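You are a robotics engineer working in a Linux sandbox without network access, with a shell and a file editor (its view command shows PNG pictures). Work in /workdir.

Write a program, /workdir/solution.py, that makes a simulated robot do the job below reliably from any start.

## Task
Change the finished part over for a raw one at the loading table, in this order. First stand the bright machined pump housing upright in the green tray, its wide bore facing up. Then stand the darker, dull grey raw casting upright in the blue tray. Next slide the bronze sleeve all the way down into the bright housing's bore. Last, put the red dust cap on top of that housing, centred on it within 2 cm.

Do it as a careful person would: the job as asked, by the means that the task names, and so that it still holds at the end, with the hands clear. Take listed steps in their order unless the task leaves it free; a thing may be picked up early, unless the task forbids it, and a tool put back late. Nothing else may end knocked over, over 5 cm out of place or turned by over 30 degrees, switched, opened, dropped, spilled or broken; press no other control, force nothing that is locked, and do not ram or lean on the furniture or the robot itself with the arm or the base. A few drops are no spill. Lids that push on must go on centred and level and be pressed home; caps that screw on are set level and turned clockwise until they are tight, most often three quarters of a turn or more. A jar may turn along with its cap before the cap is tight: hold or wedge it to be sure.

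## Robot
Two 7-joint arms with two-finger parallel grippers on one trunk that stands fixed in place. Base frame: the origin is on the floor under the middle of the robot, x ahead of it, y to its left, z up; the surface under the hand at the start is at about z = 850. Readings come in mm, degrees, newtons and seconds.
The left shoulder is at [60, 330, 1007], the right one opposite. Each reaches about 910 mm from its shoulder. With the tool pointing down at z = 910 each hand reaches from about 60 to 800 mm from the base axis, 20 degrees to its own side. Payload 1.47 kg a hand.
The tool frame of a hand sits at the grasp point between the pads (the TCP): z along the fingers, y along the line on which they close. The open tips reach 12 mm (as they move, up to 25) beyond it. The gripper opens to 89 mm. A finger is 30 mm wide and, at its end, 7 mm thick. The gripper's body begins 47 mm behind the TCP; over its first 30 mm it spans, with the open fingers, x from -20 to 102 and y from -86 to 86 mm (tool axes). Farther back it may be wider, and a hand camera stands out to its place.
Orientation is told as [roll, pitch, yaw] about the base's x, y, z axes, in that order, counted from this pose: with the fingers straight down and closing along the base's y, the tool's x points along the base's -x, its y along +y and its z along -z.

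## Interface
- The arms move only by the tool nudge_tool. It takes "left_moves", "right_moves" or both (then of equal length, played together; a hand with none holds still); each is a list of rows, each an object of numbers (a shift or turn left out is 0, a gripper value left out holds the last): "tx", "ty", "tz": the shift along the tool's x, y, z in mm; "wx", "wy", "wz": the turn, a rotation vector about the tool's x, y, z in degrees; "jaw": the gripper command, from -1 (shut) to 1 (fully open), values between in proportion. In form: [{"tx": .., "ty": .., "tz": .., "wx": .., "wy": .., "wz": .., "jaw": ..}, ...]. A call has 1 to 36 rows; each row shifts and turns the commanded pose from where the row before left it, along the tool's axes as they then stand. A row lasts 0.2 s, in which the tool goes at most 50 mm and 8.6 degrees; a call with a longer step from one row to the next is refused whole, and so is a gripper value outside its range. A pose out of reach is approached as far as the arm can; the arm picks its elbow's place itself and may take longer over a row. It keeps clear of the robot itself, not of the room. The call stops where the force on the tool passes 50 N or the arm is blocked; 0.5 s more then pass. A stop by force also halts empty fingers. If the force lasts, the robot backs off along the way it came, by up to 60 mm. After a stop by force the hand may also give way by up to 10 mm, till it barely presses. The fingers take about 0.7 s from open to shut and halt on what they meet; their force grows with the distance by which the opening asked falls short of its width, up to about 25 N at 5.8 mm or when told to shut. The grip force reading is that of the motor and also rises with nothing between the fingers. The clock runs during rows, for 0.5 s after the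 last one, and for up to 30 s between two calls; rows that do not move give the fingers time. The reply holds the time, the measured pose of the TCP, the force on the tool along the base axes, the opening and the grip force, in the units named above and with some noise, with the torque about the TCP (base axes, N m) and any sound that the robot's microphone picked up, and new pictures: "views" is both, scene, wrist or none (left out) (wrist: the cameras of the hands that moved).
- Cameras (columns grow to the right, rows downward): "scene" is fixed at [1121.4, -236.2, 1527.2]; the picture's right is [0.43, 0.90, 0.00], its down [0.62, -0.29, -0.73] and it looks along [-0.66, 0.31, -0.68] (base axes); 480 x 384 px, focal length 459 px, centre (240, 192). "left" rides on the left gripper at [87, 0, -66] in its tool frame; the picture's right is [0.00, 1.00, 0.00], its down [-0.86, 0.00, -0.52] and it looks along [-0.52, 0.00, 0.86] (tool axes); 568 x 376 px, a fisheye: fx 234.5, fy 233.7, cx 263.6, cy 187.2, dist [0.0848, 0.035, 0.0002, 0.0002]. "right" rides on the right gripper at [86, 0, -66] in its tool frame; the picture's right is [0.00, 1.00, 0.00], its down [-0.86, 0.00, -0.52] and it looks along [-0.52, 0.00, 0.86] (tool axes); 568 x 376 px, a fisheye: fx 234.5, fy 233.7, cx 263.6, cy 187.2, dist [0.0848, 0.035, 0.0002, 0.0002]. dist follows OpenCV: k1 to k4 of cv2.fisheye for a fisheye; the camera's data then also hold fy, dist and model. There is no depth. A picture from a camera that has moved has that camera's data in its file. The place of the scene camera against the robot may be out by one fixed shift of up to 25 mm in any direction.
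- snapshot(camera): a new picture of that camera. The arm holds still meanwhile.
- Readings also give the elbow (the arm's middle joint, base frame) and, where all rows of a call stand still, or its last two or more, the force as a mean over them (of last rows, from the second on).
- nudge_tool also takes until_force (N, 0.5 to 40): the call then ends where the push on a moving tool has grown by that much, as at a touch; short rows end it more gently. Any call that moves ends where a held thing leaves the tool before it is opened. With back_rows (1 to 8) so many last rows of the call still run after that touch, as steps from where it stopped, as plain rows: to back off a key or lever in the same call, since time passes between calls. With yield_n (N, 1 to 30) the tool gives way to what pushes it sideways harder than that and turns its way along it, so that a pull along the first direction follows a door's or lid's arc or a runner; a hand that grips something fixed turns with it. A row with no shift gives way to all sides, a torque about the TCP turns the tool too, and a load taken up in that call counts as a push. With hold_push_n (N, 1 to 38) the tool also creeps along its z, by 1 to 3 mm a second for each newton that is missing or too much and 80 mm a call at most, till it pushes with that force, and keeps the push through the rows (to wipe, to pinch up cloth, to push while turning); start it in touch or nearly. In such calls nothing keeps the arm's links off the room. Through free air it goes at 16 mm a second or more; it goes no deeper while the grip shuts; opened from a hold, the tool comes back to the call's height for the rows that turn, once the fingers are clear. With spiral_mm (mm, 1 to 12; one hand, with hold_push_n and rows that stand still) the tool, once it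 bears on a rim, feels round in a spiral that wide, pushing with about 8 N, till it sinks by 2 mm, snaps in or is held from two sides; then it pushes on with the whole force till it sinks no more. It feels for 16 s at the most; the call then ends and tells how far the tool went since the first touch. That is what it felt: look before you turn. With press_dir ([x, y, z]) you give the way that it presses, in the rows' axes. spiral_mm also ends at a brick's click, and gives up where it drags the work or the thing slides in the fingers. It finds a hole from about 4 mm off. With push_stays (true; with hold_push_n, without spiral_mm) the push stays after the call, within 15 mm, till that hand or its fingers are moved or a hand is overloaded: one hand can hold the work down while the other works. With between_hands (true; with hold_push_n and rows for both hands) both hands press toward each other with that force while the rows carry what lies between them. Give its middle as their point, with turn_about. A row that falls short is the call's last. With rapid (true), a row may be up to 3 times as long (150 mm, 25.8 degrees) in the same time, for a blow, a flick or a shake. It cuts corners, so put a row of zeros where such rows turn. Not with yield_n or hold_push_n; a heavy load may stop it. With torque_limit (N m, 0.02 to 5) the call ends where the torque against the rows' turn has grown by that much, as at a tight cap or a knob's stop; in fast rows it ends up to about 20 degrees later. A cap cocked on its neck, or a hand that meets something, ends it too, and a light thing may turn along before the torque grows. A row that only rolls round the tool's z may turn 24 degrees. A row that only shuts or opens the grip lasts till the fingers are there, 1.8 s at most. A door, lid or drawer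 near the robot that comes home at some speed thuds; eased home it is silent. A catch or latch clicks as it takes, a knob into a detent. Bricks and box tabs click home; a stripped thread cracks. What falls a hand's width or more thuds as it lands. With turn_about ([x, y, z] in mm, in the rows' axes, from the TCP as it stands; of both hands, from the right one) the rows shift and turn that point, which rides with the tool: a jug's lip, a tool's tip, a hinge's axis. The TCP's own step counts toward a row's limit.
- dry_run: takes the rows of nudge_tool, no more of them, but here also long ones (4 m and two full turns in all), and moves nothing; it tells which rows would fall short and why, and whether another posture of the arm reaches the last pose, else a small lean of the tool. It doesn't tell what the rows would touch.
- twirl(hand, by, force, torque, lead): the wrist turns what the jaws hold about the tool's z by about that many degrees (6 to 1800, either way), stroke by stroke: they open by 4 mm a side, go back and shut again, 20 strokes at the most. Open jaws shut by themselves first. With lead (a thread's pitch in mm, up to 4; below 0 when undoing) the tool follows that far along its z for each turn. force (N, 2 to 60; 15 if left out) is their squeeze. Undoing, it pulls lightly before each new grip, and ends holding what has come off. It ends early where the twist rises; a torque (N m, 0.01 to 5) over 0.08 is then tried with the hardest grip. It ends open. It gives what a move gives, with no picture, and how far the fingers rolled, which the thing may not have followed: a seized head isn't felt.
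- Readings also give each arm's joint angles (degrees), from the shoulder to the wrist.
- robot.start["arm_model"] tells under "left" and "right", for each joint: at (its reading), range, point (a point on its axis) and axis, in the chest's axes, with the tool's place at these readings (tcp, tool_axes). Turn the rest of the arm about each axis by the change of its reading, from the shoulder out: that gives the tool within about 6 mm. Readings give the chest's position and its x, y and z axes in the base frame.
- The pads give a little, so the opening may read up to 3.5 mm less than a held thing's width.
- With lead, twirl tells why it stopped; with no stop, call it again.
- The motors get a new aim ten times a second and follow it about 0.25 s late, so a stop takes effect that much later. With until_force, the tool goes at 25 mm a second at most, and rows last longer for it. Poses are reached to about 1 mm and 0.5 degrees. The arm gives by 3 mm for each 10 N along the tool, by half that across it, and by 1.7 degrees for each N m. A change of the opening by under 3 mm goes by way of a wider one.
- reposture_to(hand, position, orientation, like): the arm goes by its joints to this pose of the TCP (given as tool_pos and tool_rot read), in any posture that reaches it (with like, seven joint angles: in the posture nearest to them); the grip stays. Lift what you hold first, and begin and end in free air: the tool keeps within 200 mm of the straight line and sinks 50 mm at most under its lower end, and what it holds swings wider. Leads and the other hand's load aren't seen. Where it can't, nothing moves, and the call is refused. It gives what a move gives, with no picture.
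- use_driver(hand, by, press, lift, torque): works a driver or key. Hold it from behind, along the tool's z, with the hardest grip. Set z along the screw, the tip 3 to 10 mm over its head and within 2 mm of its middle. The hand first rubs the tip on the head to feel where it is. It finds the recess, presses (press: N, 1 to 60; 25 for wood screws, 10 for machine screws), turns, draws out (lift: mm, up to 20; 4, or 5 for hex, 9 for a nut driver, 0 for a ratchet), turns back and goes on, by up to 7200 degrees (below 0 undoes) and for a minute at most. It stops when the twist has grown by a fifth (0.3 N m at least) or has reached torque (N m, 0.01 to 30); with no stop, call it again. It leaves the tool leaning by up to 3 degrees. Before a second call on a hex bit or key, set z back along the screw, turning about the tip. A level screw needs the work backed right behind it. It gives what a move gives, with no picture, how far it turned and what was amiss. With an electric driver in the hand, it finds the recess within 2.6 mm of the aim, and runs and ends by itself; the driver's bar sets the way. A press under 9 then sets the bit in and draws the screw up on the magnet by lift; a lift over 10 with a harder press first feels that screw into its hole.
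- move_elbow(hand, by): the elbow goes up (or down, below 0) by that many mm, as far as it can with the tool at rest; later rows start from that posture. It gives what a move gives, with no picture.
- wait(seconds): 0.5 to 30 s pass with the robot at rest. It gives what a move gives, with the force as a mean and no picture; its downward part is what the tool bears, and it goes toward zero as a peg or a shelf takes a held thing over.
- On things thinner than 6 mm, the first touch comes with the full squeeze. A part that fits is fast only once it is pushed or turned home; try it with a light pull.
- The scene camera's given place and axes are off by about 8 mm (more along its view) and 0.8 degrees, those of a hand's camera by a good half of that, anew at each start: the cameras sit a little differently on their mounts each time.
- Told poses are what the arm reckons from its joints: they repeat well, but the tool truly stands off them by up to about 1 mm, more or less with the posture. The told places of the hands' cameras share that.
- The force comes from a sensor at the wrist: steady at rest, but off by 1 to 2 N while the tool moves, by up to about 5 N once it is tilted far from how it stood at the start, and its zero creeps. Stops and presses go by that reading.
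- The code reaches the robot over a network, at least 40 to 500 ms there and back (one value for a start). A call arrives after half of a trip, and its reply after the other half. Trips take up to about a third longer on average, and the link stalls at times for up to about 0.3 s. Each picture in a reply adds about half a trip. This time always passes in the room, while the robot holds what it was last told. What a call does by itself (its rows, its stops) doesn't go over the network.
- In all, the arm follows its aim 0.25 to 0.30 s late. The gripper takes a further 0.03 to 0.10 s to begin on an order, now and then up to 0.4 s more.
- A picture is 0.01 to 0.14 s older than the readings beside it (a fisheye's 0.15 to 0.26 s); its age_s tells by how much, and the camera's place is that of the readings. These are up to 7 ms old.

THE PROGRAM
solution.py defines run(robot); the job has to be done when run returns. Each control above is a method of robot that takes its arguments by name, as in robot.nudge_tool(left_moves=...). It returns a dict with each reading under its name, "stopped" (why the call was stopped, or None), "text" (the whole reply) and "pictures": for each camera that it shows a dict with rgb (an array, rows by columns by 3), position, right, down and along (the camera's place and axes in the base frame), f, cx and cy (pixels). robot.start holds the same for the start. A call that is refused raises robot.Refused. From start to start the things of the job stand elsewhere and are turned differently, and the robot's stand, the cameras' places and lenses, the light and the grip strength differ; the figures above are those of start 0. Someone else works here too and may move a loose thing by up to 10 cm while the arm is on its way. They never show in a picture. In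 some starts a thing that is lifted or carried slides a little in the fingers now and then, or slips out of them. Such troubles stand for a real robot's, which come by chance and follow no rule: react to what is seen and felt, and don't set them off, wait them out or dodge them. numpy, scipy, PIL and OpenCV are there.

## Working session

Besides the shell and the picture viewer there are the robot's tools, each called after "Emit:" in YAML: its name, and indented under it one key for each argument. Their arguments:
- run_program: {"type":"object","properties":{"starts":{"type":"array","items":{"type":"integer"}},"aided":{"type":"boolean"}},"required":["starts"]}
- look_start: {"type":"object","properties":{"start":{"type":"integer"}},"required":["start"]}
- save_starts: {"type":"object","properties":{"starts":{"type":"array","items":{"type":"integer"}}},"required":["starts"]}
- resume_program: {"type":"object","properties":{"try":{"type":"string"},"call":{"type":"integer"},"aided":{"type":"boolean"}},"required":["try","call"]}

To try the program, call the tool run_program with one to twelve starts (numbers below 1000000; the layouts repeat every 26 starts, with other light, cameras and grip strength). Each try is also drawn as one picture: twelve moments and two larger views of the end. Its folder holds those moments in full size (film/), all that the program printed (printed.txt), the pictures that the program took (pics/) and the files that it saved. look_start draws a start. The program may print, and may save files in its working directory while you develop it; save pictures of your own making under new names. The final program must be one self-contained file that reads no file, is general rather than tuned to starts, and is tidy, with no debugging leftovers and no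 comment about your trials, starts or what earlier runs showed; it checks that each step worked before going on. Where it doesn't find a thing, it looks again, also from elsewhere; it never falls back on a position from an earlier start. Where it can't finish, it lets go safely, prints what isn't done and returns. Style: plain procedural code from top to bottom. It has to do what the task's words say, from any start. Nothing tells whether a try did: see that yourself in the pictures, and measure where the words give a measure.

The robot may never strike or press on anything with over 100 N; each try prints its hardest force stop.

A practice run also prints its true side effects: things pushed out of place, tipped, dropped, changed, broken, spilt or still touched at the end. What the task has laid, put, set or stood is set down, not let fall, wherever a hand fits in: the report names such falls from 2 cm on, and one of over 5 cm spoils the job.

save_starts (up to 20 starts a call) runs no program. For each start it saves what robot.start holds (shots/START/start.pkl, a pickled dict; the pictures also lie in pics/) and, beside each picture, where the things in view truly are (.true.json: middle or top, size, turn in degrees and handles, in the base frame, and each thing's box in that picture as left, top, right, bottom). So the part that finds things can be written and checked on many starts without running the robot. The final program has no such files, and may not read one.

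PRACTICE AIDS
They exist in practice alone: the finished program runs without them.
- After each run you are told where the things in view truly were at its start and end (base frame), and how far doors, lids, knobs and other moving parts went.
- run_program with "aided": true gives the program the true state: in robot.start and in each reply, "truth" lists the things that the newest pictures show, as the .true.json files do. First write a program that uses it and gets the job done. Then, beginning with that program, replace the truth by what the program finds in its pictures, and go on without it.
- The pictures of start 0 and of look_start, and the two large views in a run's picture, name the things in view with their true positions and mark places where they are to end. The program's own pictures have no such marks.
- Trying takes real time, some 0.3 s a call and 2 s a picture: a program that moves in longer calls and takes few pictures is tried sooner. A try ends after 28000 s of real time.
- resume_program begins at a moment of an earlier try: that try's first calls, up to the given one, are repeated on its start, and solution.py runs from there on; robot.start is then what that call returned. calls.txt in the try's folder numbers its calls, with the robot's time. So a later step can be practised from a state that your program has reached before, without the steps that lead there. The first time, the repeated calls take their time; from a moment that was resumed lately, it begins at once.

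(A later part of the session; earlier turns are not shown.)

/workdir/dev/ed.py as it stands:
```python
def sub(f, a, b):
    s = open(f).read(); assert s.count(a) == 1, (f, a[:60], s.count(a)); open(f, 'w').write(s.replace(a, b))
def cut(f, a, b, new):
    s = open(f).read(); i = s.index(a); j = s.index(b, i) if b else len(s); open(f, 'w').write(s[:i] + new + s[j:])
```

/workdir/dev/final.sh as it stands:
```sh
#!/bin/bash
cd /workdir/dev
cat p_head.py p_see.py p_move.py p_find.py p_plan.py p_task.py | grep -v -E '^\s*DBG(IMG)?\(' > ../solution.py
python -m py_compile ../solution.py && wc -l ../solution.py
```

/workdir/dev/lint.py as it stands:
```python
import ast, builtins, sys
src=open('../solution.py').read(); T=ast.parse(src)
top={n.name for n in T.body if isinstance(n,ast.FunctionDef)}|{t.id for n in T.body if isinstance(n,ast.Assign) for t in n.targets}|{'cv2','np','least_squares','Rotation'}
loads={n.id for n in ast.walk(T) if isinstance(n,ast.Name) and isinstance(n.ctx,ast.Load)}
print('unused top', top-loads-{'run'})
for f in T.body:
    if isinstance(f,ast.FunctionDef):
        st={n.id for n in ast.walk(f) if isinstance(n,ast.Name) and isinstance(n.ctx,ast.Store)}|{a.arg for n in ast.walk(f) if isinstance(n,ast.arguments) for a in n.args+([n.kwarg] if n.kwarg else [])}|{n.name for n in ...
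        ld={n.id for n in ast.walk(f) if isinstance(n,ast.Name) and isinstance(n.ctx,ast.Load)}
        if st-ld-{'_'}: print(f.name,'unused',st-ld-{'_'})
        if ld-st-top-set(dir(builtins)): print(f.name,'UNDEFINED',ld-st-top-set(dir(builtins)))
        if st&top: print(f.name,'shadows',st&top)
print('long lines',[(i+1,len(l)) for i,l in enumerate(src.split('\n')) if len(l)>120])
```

Emit:
run_program:
  starts: [124,125,126,127,128,129,130,131,132,133,134,135]

```text
start 124: the program ran to its end; ended at 441 s after 167 calls; force stops 0; side effects: none; picture: runs/034_start124/film.png
truly, at the start (base frame, mm): machined pump housing middle [697.0, -186.0, 898.0], turned -90.0 degrees; green parts tray top [783.0, 110.0, 854.0], turned -90.0 degrees; raw casting middle [710.0, 179.0, 898.0], turned -90.0 degrees; blue parts tray top [740.0, -225.0, 854.0], turned -90.0 degrees; bronze sleeve middle [404.0, -166.0, 877.0], turned 48.0 degrees; No 1 housing's bore top [700.0, -185.0, 888.0], turned -96.0 degrees; dust cap middle [471.0, 207.0, 866.0], turned 48.0 degrees; tool holder middle [380.0, -905.0, 937.0], turned -90.0 degrees; tool holder middle [520.0, -905.0, 945.0], turned -90.0 degrees; tool holder rack middle [485.0, -905.0, 881.0], turned 0.0 degrees; sponge middle [430.0, 400.0, 866.0]; tool holder middle [590.0, -905.0, 949.0], turned -90.0 degrees
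truly, at the end (base frame, mm): machined pump housing middle [717.0, 38.0, 898.0], turned -1.0 degrees; green parts tray top [783.0, 110.0, 854.0], turned -90.0 degrees; raw casting middle [690.0, -278.0, 898.0], turned -151.0 degrees; blue parts tray top [740.0, -225.0, 854.0], turned -90.0 degrees; bronze sleeve middle [716.0, 40.0, 917.0], turned 49.0 degrees; No 1 housing's bore top [716.0, 40.0, 888.0], turned -7.0 degrees; dust cap middle [716.0, 40.0, 960.0], turned -27.0 degrees; chip brush middle [450.0, 550.0, 859.0], turned -90.0 degrees; sponge middle [430.0, 400.0, 866.0]; right table drawer middle [482.0, -460.0, 726.0], slid to 0.0 (shut 0.0, open 320.0)
truly, parts that move: right table drawer slides from 0 (shut) to 320 (open) mm: 0 at the start, 0 to 0 on the way, 0 at the end; left table drawer slides from 0 (shut) to 320 (open) mm: 0 at the start, 0 to 0 on the way, 0 at the end
Done.

start 125: the program ran to its end; ended at 289 s after 123 calls; force stops 0; side effects: none; picture: runs/034_start125/film.png
truly, at the start (base frame, mm): machined pump housing middle [460.0, -236.0, 898.0], turned -90.0 degrees; green parts tray top [546.0, 60.0, 854.0], turned -90.0 degrees; raw casting middle [473.0, 129.0, 898.0], turned -90.0 degrees; blue parts tray top [503.0, -275.0, 854.0], turned -90.0 degrees; bronze sleeve middle [321.0, -191.0, 877.0], turned -90.0 degrees; No 1 housing's bore top [463.0, -235.0, 888.0], turned -96.0 degrees; dust cap middle [326.0, 162.0, 866.0], turned 47.0 degrees; parts tray middle [546.0, 60.0, 867.0], turned -90.0 degrees; parts tray middle [503.0, -275.0, 867.0], turned -90.0 degrees; sponge middle [380.0, 350.0, 866.0]; left table drawer middle [432.0, 140.0, 726.0], slid to 0.0 (shut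 0.0, open 320.0); hex key middle [566.0, -550.0, 852.0], turned -78.0 degrees
truly, at the end (base frame, mm): machined pump housing middle [591.0, 4.0, 898.0], turned -104.0 degrees; green parts tray top [546.0, 60.0, 854.0], turned -90.0 degrees; raw casting middle [470.0, -241.0, 898.0], turned -119.0 degrees; blue parts tray top [503.0, -275.0, 854.0], turned -90.0 degrees; bronze sleeve middle [594.0, 4.0, 917.0], turned -75.0 degrees; No 1 housing's bore top [594.0, 4.0, 888.0], turned -110.0 degrees; dust cap middle [595.0, 4.0, 960.0], turned 46.0 degrees; chip brush middle [400.0, 500.0, 859.0], turned -90.0 degrees; sponge middle [380.0, 350.0, 866.0]; hex key middle [566.0, -550.0, 852.0], turned -78.0 degrees; pin gauge middle [581.0, -676.0, 893.0], turned -90.0 degrees; right table drawer middle [432.0, -510.0, 726.0], slid to 0.0 (shut 0.0, open 320.0); pin gauge block middle [581.0, -740.0, 865.0], turned -90.0 degrees; parts tray middle [503.0, -275.0, 867.0], turned -90.0 degrees
truly, parts that move: left table drawer slides from 0 (shut) to 320 (open) mm: 0 at the start, 0 to 0 on the way, 0 at the end; right table drawer slides from 0 (shut) to 320 (open) mm: 0 at the start, 0 to 0 on the way, 0 at the end
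Done.

start 126: the program ran to its end; ended at 379 s after 160 calls; force stops 0; side effects: none; picture: runs/034_start126/film.png
truly, at the start (base frame, mm): machined pump housing middle [594.0, -38.0, 898.0], turned -90.0 degrees; green parts tray top [680.0, 258.0, 854.0], turned -90.0 degrees; raw casting middle [607.0, 327.0, 898.0], turned -90.0 degrees; blue parts tray top [637.0, -77.0, 854.0], turned -90.0 degrees; bronze sleeve middle [433.0, 37.0, 877.0], turned -13.0 degrees; dust cap middle [430.0, 258.0, 866.0], turned 112.0 degrees; sponge middle [480.0, 400.0, 866.0]; parts tray middle [680.0, 258.0, 867.0], turned -90.0 degrees; parts tray middle [637.0, -77.0, 867.0], turned -90.0 degrees; chip brush middle [500.0, 550.0, 859.0], turned -90.0 degrees
truly, at the end (base frame, mm): machined pump housing middle [679.0, 204.0, 898.0], turned -77.0 degrees; raw casting middle [603.0, -44.0, 898.0], turned -56.0 degrees; blue parts tray top [637.0, -77.0, 854.0], turned -90.0 degrees; bronze sleeve middle [682.0, 206.0, 917.0], turned -13.0 degrees; No 1 housing's bore top [682.0, 206.0, 888.0], turned -83.0 degrees; dust cap middle [682.0, 206.0, 960.0], turned 110.0 degrees; chip brush middle [500.0, 550.0, 859.0], turned -90.0 degrees; sponge middle [480.0, 400.0, 866.0]
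truly, parts that move: left table drawer slides from 0 (shut) to 320 (open) mm: 0 at the start, 0 to 0 on the way, 0 at the end
The casting slipped on the way.
The casting slipped on the way.
Done.

start 127: the program ran to its end; ended at 318 s after 127 calls; force stops 0; side effects: none; picture: runs/034_start127/film.png
truly, at the start (base frame, mm): machined pump housing middle [594.0, -189.0, 898.0], turned -90.0 degrees; green parts tray top [680.0, 107.0, 854.0], turned -90.0 degrees; raw casting middle [607.0, 176.0, 898.0], turned -90.0 degrees; blue parts tray top [637.0, -228.0, 854.0], turned -90.0 degrees; bronze sleeve middle [410.0, -244.0, 877.0], turned 2.0 degrees; No 1 housing's bore top [597.0, -188.0, 888.0], turned -96.0 degrees; dust cap middle [467.0, 186.0, 866.0], turned 93.0 degrees; parts tray middle [680.0, 107.0, 867.0], turned -90.0 degrees; sponge middle [480.0, 450.0, 866.0]; parts tray middle [637.0, -228.0, 867.0], turned -90.0 degrees; left table drawer middle [532.0, 240.0, 726.0], slid to 0.0 (shut 0.0, open 320.0)
truly, at the end (base frame, mm): machined pump housing middle [617.0, 39.0, 898.0], turned -152.0 degrees; green parts tray top [680.0, 107.0, 854.0], turned -90.0 degrees; raw casting middle [573.0, -161.0, 898.0], turned -17.0 degrees; blue parts tray top [637.0, -228.0, 854.0], turned -90.0 degrees; bronze sleeve middle [620.0, 37.0, 917.0], turned 3.0 degrees; No 1 housing's bore top [620.0, 37.0, 888.0], turned -158.0 degrees; dust cap middle [620.0, 38.0, 960.0], turned 98.0 degrees; chip brush middle [500.0, 600.0, 859.0], turned -90.0 degrees; sponge middle [480.0, 450.0, 866.0]; tool holder rack middle [535.0, -855.0, 881.0], turned 0.0 degrees
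truly, parts that move: left table drawer slides from 0 (shut) to 320 (open) mm: 0 at the start, 0 to 0 on the way, 0 at the end; right table drawer slides from 0 (shut) to 320 (open) mm: 0 at the start, 0 to 0 on the way, 0 at the end
Done.

start 128: the program ran to its end; ended at 281 s after 121 calls; force stops 0; side effects: none; picture: runs/034_start128/film.png
truly, at the start (base frame, mm): machined pump housing middle [494.0, -59.0, 898.0], turned -90.0 degrees; green parts tray top [580.0, 237.0, 854.0], turned -90.0 degrees; raw casting middle [507.0, 306.0, 898.0], turned -90.0 degrees; blue parts tray top [537.0, -98.0, 854.0], turned -90.0 degrees; bronze sleeve middle [316.0, -133.0, 877.0], turned 91.0 degrees; dust cap middle [327.0, 220.0, 866.0], turned 60.0 degrees; parts tray middle [537.0, -98.0, 867.0], turned -90.0 degrees; parts tray middle [580.0, 237.0, 867.0], turned -90.0 degrees; sponge middle [380.0, 400.0, 866.0]; left table drawer middle [432.0, 190.0, 726.0], slid to 0.0 (shut 0.0, open 320.0); hex key middle [600.0, -373.0, 852.0], turned -78.0 degrees
truly, at the end (base frame, mm): machined pump housing middle [627.0, 182.0, 898.0], turned -90.0 degrees; green parts tray top [580.0, 237.0, 854.0], turned -90.0 degrees; raw casting middle [537.0, -63.0, 898.0], turned -90.0 degrees; blue parts tray top [537.0, -98.0, 854.0], turned -90.0 degrees; bronze sleeve middle [629.0, 183.0, 917.0], turned 92.0 degrees; No 1 housing's bore top [629.0, 183.0, 888.0], turned -96.0 degrees; dust cap middle [629.0, 183.0, 960.0], turned 49.0 degrees; chip brush middle [400.0, 550.0, 859.0], turned -90.0 degrees; sponge middle [380.0, 400.0, 866.0]; pin gauge middle [615.0, -563.0, 893.0], turned -90.0 degrees; pin gauge middle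 [615.0, -595.0, 893.0], turned -90.0 degrees; pin gauge middle [615.0, -531.0, 893.0], turned -90.0 degrees; tool holder middle [330.0, -905.0, 937.0], turned -90.0 degrees; pin gauge middle [615.0, -627.0, 893.0], turned -90.0 degrees; pin gauge middle [615.0, -499.0, 893.0], turned -90.0 degrees; pin gauge block middle [615.0, -563.0, 865.0], turned -90.0 degrees
truly, parts that move: left table drawer slides from 0 (shut) to 320 (open) mm: 0 at the start, 0 to 0 on the way, 0 at the end; right table drawer slides from 0 (shut) to 320 (open) mm: 0 at the start, 0 to 0 on the way, 0 at the end
Done.

start 129: the program ran to its end; ended at 343 s after 141 calls; force stops 0; side effects: none; picture: runs/034_start129/film.png
truly, at the start (base frame, mm): machined pump housing middle [637.0, -236.0, 898.0], turned -90.0 degrees; green parts tray top [723.0, 60.0, 854.0], turned -90.0 degrees; raw casting middle [650.0, 129.0, 898.0], turned -90.0 degrees; blue parts tray top [680.0, -275.0, 854.0], turned -90.0 degrees; bronze sleeve middle [419.0, -162.0, 877.0], turned 18.0 degrees; dust cap middle [462.0, -43.0, 866.0], turned 176.0 degrees; sponge middle [430.0, 350.0, 866.0]
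truly, at the end (base frame, mm): machined pump housing middle [659.0, -9.0, 898.0], turned -165.0 degrees; green parts tray top [723.0, 60.0, 854.0], turned -90.0 degrees; raw casting middle [664.0, -309.0, 898.0], turned -75.0 degrees; blue parts tray top [680.0, -275.0, 854.0], turned -90.0 degrees; bronze sleeve middle [661.0, -12.0, 917.0], turned 19.0 degrees; No 1 housing's bore top [661.0, -12.0, 888.0], turned -171.0 degrees; dust cap middle [661.0, -12.0, 960.0], turned 158.0 degrees; chip brush middle [450.0, 500.0, 859.0], turned -90.0 degrees; sponge middle [430.0, 350.0, 866.0]; right table drawer middle [482.0, -510.0, 726.0], slid to 0.0 (shut 0.0, open 320.0); tool holder middle [380.0, -955.0, 937.0], turned -90.0 degrees
truly, parts that move: left table drawer slides from 0 (shut) to 320 (open) mm: 0 at the start, 0 to 0 on the way, 0 at the end; right table drawer slides from 0 (shut) to 320 (open) mm: 0 at the start, 0 to 0 on the way, 0 at the end
Done.

start 130: the program ran to its end; ended at 314 s after 131 calls; force stops 0; side effects: none; picture: runs/034_start130/film.png
truly, at the start (base frame, mm): machined pump housing middle [544.0, -71.0, 898.0], turned -90.0 degrees; green parts tray top [630.0, 225.0, 854.0], turned -90.0 degrees; raw casting middle [557.0, 294.0, 898.0], turned -90.0 degrees; blue parts tray top [587.0, -110.0, 854.0], turned -90.0 degrees; bronze sleeve middle [381.0, -125.0, 877.0], turned 87.0 degrees; dust cap middle [376.0, 195.0, 866.0], turned -178.0 degrees; sponge middle [430.0, 400.0, 866.0]; parts tray middle [587.0, -110.0, 867.0], turned -90.0 degrees; parts tray middle [630.0, 225.0, 867.0], turned -90.0 degrees
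truly, at the end (base frame, mm): machined pump housing middle [677.0, 173.0, 898.0], turned -75.0 degrees; green parts tray top [630.0, 225.0, 854.0], turned -90.0 degrees; raw casting middle [552.0, -76.0, 898.0], turned -90.0 degrees; blue parts tray top [587.0, -110.0, 854.0], turned -90.0 degrees; bronze sleeve middle [679.0, 175.0, 917.0], turned 87.0 degrees; No 1 housing's bore top [679.0, 175.0, 888.0], turned -81.0 degrees; dust cap middle [679.0, 174.0, 960.0], turned 167.0 degrees; chip brush middle [450.0, 550.0, 859.0], turned -90.0 degrees; sponge middle [430.0, 400.0, 866.0]; pin gauge middle [665.0, -575.0, 893.0], turned -90.0 degrees; pin gauge middle [665.0, -543.0, 893.0], turned -90.0 degrees; pin gauge middle [665.0, -607.0, 893.0], turned -90.0 degrees; pin gauge middle [665.0, -511.0, 893.0], turned -90.0 degrees; right table drawer middle [482.0, -460.0, 726.0], slid to 0.0 (shut 0.0, open 320.0); pin gauge block middle [665.0, -575.0, 865.0], turned -90.0 degrees
truly, parts that move: right table drawer slides from 0 (shut) to 320 (open) mm: 0 at the start, 0 to 0 on the way, 0 at the end; left table drawer slides from 0 (shut) to 320 (open) mm: 0 at the start, 0 to 0 on the way, 0 at the end
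Done.

start 131: the program ran to its end; ended at 291 s after 121 calls; force stops 0; side effects: none; picture: runs/034_start131/film.png
truly, at the start (base frame, mm): machined pump housing middle [542.0, -186.0, 898.0], turned -90.0 degrees; green parts tray top [629.0, 110.0, 854.0], turned -90.0 degrees; raw casting middle [556.0, 179.0, 898.0], turned -90.0 degrees; bronze sleeve middle [345.0, -179.0, 877.0], turned 98.0 degrees; dust cap middle [386.0, 206.0, 866.0], turned 82.0 degrees; parts tray middle [629.0, 110.0, 867.0], turned -90.0 degrees; parts tray middle [585.0, -225.0, 867.0], turned -90.0 degrees; sponge middle [380.0, 400.0, 866.0]
truly, at the end (base frame, mm): machined pump housing middle [628.0, 59.0, 898.0], turned 179.0 degrees; green parts tray top [629.0, 110.0, 854.0], turned -90.0 degrees; raw casting middle [538.0, -176.0, 898.0], turned -14.0 degrees; blue parts tray top [585.0, -225.0, 854.0], turned -90.0 degrees; bronze sleeve middle [629.0, 56.0, 917.0], turned 98.0 degrees; No 1 housing's bore top [629.0, 56.0, 888.0], turned 173.0 degrees; dust cap middle [629.0, 56.0, 960.0], turned 82.0 degrees; chip brush middle [400.0, 550.0, 859.0], turned -90.0 degrees; sponge middle [380.0, 400.0, 866.0]; tool holder middle [330.0, -905.0, 937.0], turned -90.0 degrees; right table drawer middle [432.0, -460.0, 726.0], slid to 0.0 (shut 0.0, open 320.0); tool holder middle [470.0, -905.0, 945.0], turned -90.0 degrees; pin gauge middle [664.0, -626.0, 893.0], turned -90.0 degrees; tool holder rack middle [435.0, -905.0, 881.0], turned 0.0 degrees; hex key middle [649.0, -500.0, 852.0], turned -78.0 degrees; pin gauge middle [664.0, -658.0, 893.0], turned -90.0 degrees
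truly, parts that move: right table drawer slides from 0 (shut) to 320 (open) mm: 0 at the start, 0 to 0 on the way, 0 at the end; left table drawer slides from 0 (shut) to 320 (open) mm: 0 at the start, 0 to 0 on the way, 0 at the end
Done.

start 132: the program ran to its end; ended at 389 s after 164 calls; force stops 0; side effects: none; picture: runs/034_start132/film.png
truly, at the start (base frame, mm): machined pump housing middle [494.0, -236.0, 898.0], turned -90.0 degrees; green parts tray top [580.0, 60.0, 854.0], turned -90.0 degrees; raw casting middle [507.0, 129.0, 898.0], turned -90.0 degrees; blue parts tray top [537.0, -275.0, 854.0], turned -90.0 degrees; bronze sleeve middle [324.0, -320.0, 877.0], turned 18.0 degrees; No 1 housing's bore top [497.0, -235.0, 888.0], turned -96.0 degrees; dust cap middle [340.0, -38.0, 866.0], turned 18.0 degrees; parts tray middle [580.0, 60.0, 867.0], turned -90.0 degrees; parts tray middle [537.0, -275.0, 867.0], turned -90.0 degrees; left table drawer middle [432.0, 190.0, 726.0], slid to 0.0 (shut 0.0, open 320.0); sponge middle [380.0, 400.0, 866.0]; right table drawer middle [432.0, -460.0, 726.0], slid to 0.0 (shut 0.0, open 320.0); hex key middle [600.0, -550.0, 852.0], turned -78.0 degrees
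truly, at the end (base frame, mm): machined pump housing middle [608.0, 7.0, 898.0], turned -122.0 degrees; green parts tray top [580.0, 60.0, 854.0], turned -90.0 degrees; raw casting middle [502.0, -237.0, 898.0], turned -121.0 degrees; blue parts tray top [537.0, -273.0, 854.0], turned -90.0 degrees; bronze sleeve middle [611.0, 7.0, 917.0], turned 33.0 degrees; No 1 housing's bore top [611.0, 7.0, 888.0], turned -128.0 degrees; dust cap middle [612.0, 7.0, 960.0], turned 16.0 degrees; chip brush middle [400.0, 550.0, 859.0], turned -90.0 degrees; sponge middle [380.0, 400.0, 866.0]; tool holder middle [330.0, -905.0, 937.0], turned -90.0 degrees; hex key middle [600.0, -550.0, 852.0], turned -78.0 degrees; right table drawer middle [432.0, -460.0, 726.0], slid to 0.0 (shut 0.0, open 320.0); tool holder rack middle [435.0, -905.0, 881.0], turned 0.0 degrees; pin gauge block middle [615.0, -740.0, 865.0], turned -90.0 degrees
truly, parts that move: left table drawer slides from 0 (shut) to 320 (open) mm: 0 at the start, 0 to 0 on the way, 0 at the end; right table drawer slides from 0 (shut) to 320 (open) mm: 0 at the start, 0 to 0 on the way, 0 at the end
The housing slipped on the way.
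Done.

start 133: the program ran to its end; ended at 313 s after 123 calls; force stops 0; side effects: none; picture: runs/034_start133/film.png
truly, at the start (base frame, mm): machined pump housing middle [562.0, -186.0, 898.0], turned -90.0 degrees; green parts tray top [649.0, 110.0, 854.0], turned -90.0 degrees; raw casting middle [576.0, 179.0, 898.0], turned -90.0 degrees; blue parts tray top [605.0, -225.0, 854.0], turned -90.0 degrees; bronze sleeve middle [424.0, -141.0, 877.0], turned -90.0 degrees; dust cap middle [437.0, 143.0, 866.0], turned 165.0 degrees; parts tray middle [649.0, 110.0, 867.0], turned -90.0 degrees; sponge middle [480.0, 400.0, 866.0]; left table drawer middle [532.0, 190.0, 726.0], slid to 0.0 (shut 0.0, open 320.0); parts tray middle [605.0, -225.0, 867.0], turned -90.0 degrees
truly, at the end (base frame, mm): machined pump housing middle [584.0, 37.0, 898.0], turned -104.0 degrees; green parts tray top [649.0, 110.0, 854.0], turned -90.0 degrees; raw casting middle [558.0, -176.0, 898.0], turned -17.0 degrees; blue parts tray top [605.0, -225.0, 854.0], turned -90.0 degrees; bronze sleeve middle [587.0, 37.0, 917.0], turned 2.0 degrees; No 1 housing's bore top [587.0, 37.0, 888.0], turned -110.0 degrees; dust cap middle [587.0, 37.0, 960.0], turned 151.0 degrees; chip brush middle [500.0, 550.0, 859.0], turned -90.0 degrees; sponge middle [480.0, 400.0, 866.0]
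truly, parts that move: left table drawer slides from 0 (shut) to 320 (open) mm: 0 at the start, 0 to 0 on the way, 0 at the end; right table drawer slides from 0 (shut) to 320 (open) mm: 0 at the start, 0 to 0 on the way, 0 at the end
Done.

start 134: the program ran to its end; ended at 328 s after 143 calls; force stops 0; side effects: none; picture: runs/034_start134/film.png
truly, at the start (base frame, mm): machined pump housing middle [650.0, -186.0, 898.0], turned -90.0 degrees; green parts tray top [736.0, 110.0, 854.0], turned -90.0 degrees; raw casting middle [663.0, 179.0, 898.0], turned -90.0 degrees; bronze sleeve middle [375.0, -72.0, 877.0], turned 110.0 degrees; No 1 housing's bore top [653.0, -185.0, 888.0], turned -96.0 degrees; dust cap middle [457.0, 206.0, 866.0], turned -100.0 degrees; sponge middle [430.0, 400.0, 866.0]; left table drawer middle [482.0, 190.0, 726.0], slid to 0.0 (shut 0.0, open 320.0); parts tray middle [736.0, 110.0, 867.0], turned -90.0 degrees
truly, at the end (base frame, mm): machined pump housing middle [674.0, 41.0, 898.0], turned 164.0 degrees; green parts tray top [736.0, 110.0, 854.0], turned -90.0 degrees; raw casting middle [660.0, -190.0, 898.0], turned -121.0 degrees; blue parts tray top [693.0, -225.0, 854.0], turned -90.0 degrees; bronze sleeve middle [674.0, 38.0, 917.0], turned 110.0 degrees; No 1 housing's bore top [674.0, 38.0, 888.0], turned 158.0 degrees; dust cap middle [675.0, 38.0, 960.0], turned -70.0 degrees; chip brush middle [450.0, 550.0, 859.0], turned -90.0 degrees; sponge middle [430.0, 400.0, 866.0]; right table drawer middle [482.0, -460.0, 726.0], slid to 0.0 (shut 0.0, open 320.0)
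truly, parts that move: left table drawer slides from 0 (shut) to 320 (open) mm: 0 at the start, 0 to 0 on the way, 0 at the end; right table drawer slides from 0 (shut) to 320 (open) mm: 0 at the start, 0 to 0 on the way, 0 at the end
Done.

start 135: the program ran to its end; ended at 317 s after 123 calls; force stops 0; side effects: none; picture: runs/034_start135/film.png
truly, at the start (base frame, mm): machined pump housing middle [544.0, 0.0, 898.0], turned -90.0 degrees; green parts tray top [630.0, 296.0, 854.0], turned -90.0 degrees; raw casting middle [557.0, 365.0, 898.0], turned -90.0 degrees; blue parts tray top [587.0, -39.0, 854.0], turned -90.0 degrees; bronze sleeve middle [391.0, 62.0, 877.0], turned -6.0 degrees; No 1 housing's bore top [547.0, 1.0, 888.0], turned -96.0 degrees; dust cap middle [383.0, 286.0, 866.0], turned -159.0 degrees; pin gauge middle [665.0, -536.0, 893.0], turned -90.0 degrees; pin gauge middle [665.0, -504.0, 893.0], turned -90.0 degrees; pin gauge middle [665.0, -568.0, 893.0], turned -90.0 degrees; pin gauge middle [665.0, -472.0, 893.0], turned -90.0 degrees; sponge middle [430.0, 450.0, 866.0]; pin gauge middle [665.0, -440.0, 893.0], turned -90.0 degrees; pin gauge block middle [665.0, -504.0, 865.0], turned -90.0 degrees; tool holder middle [380.0, -855.0, 937.0], turned -90.0 degrees; tool holder middle [520.0, -855.0, 945.0], turned -90.0 degrees
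truly, at the end (base frame, mm): machined pump housing middle [677.0, 242.0, 898.0], turned -61.0 degrees; green parts tray top [630.0, 296.0, 854.0], turned -90.0 degrees; raw casting middle [555.0, -75.0, 898.0], turned -89.0 degrees; blue parts tray top [587.0, -39.0, 854.0], turned -90.0 degrees; bronze sleeve middle [679.0, 244.0, 917.0], turned -7.0 degrees; No 1 housing's bore top [679.0, 244.0, 888.0], turned -67.0 degrees; dust cap middle [679.0, 243.0, 960.0], turned -173.0 degrees; chip brush middle [450.0, 600.0, 859.0], turned -90.0 degrees; sponge middle [430.0, 450.0, 866.0]; tool holder middle [380.0, -855.0, 937.0], turned -90.0 degrees; tool holder rack middle [485.0, -855.0, 881.0], turned 0.0 degrees; pin gauge middle [665.0, -568.0, 893.0], turned -90.0 degrees; pin gauge middle [665.0, -536.0, 893.0], turned -90.0 degrees; pin gauge middle [665.0, -504.0, 893.0], turned -90.0 degrees; pin gauge middle [665.0, -472.0, 893.0], turned -90.0 degrees
truly, parts that move: left table drawer slides from 0 (shut) to 320 (open) mm: 0 at the start, 0 to 0 on the way, 0 at the end
Done.
```

View /workdir/runs/034_start126/film.png

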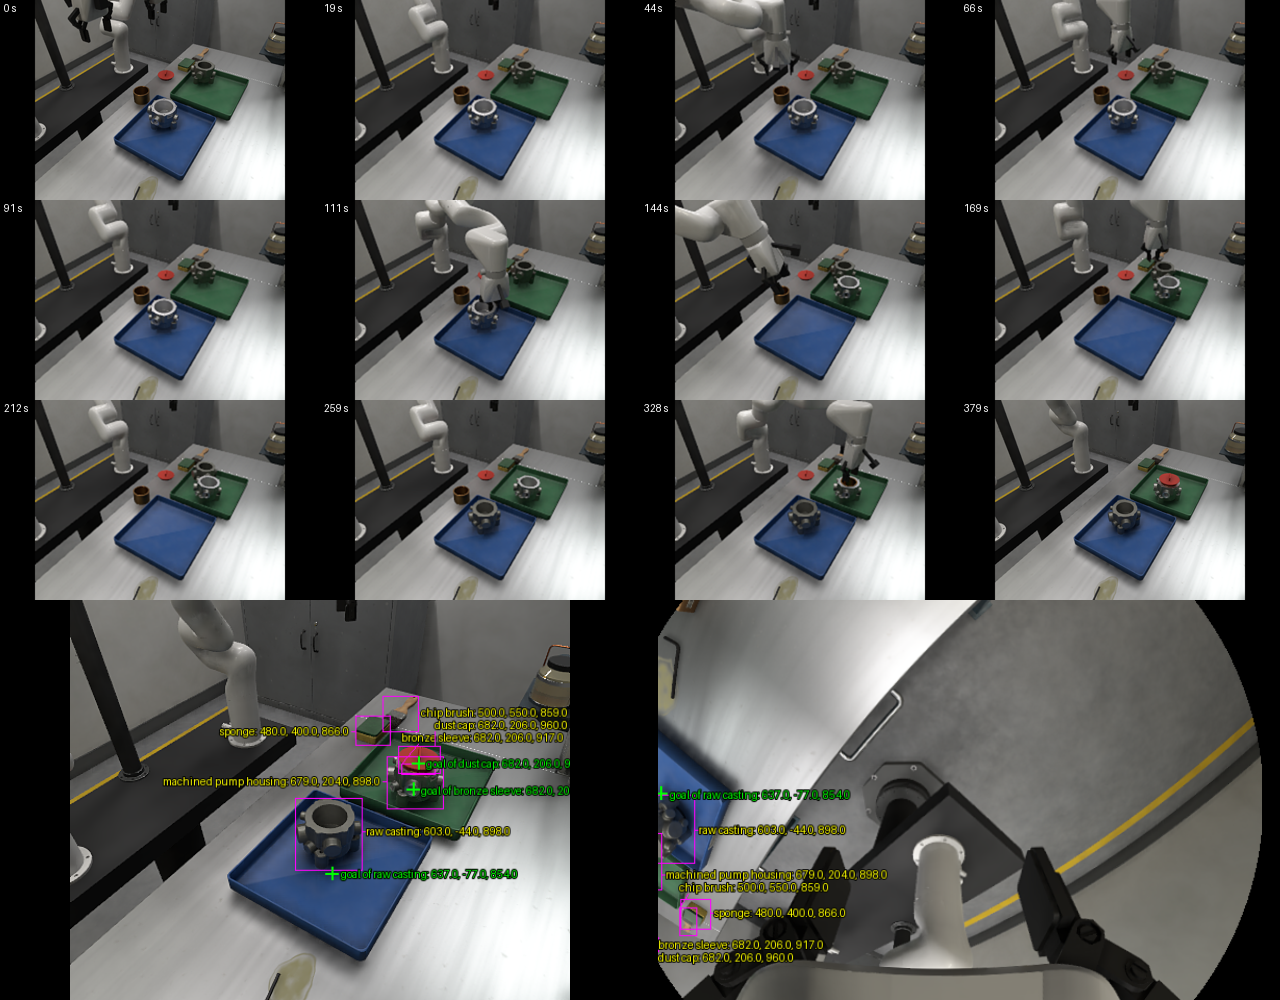

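View /workdir/runs/034_start132/film.png

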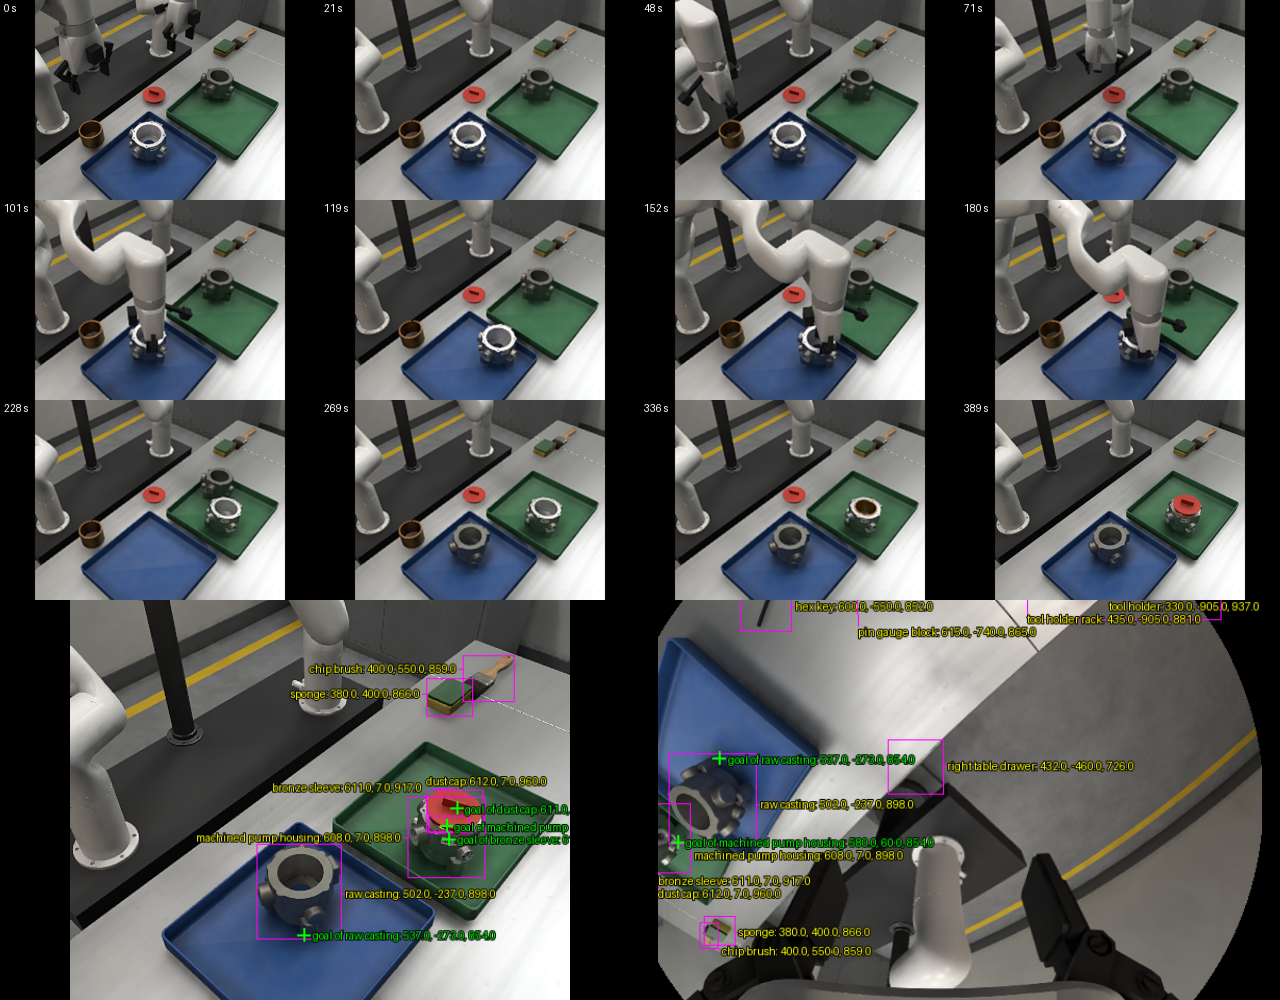

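```bash
ls /workdir/runs/034_start126 | head; cat /workdir/runs/034_start126/printed.txt; sed -n 540,548p /workdir/solution.py
```

```text
calls.txt
film
film.png
pics
printed.txt
solution.py
The casting slipped on the way.
The casting slipped on the way.
Done.

def move(cell, hand, poses, pace=40.0, jaw=None, **options):
    """Go through (tcp, axes) poses at pace mm a row, with a soft start and end."""
    knots = []
    for tcp, axes in [tool(cell, hand)] + list(poses):
        knots.append([*tcp, heading_for(hand, tcp, axes), *attitude_of(axes)[1:]])
    knots = np.vstack([np.linspace(here, there, 8, endpoint=False) for here, there in zip(knots, knots[1:])] + [knots[-1]])
    for knot in knots[1:]:
        knot[:3] = drawn_in(hand, knot[:3], axes_of(knot[3:]))
```

```bash
cd /workdir/dev; python - <<'E'
from ed import *
sub('p_move.py', """    knots = np.vstack([np.linspace(here, there, 8, endpoint=False) for here, there in zip(knots, knots[1:])] + [knots[-1]])
""", """    knots = np.vstack([knots[0]] + [np.linspace(here, there, 9)[1:] for here, there in zip(knots, knots[1:])])
""")
E
./final.sh; python lint.py; md5sum ../solution.py; cp ../solution.py /workdir/dev/final_v2.py
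python - <<'E'
import numpy as np
k=[[0,1.],[2,5.],[4,4.]]
a=np.vstack([np.linspace(h,t,8,endpoint=False) for h,t in zip(k,k[1:])]+[k[-1]])
b=np.vstack([k[0]]+[np.linspace(h,t,9)[1:] for h,t in zip(k,k[1:])])
print(np.allclose(a,b))
E
```

```text
1418 ../solution.py
unused top set()
long lines []
42333171c2fedbb60de1a2cd37fc3209  ../solution.py
True
```

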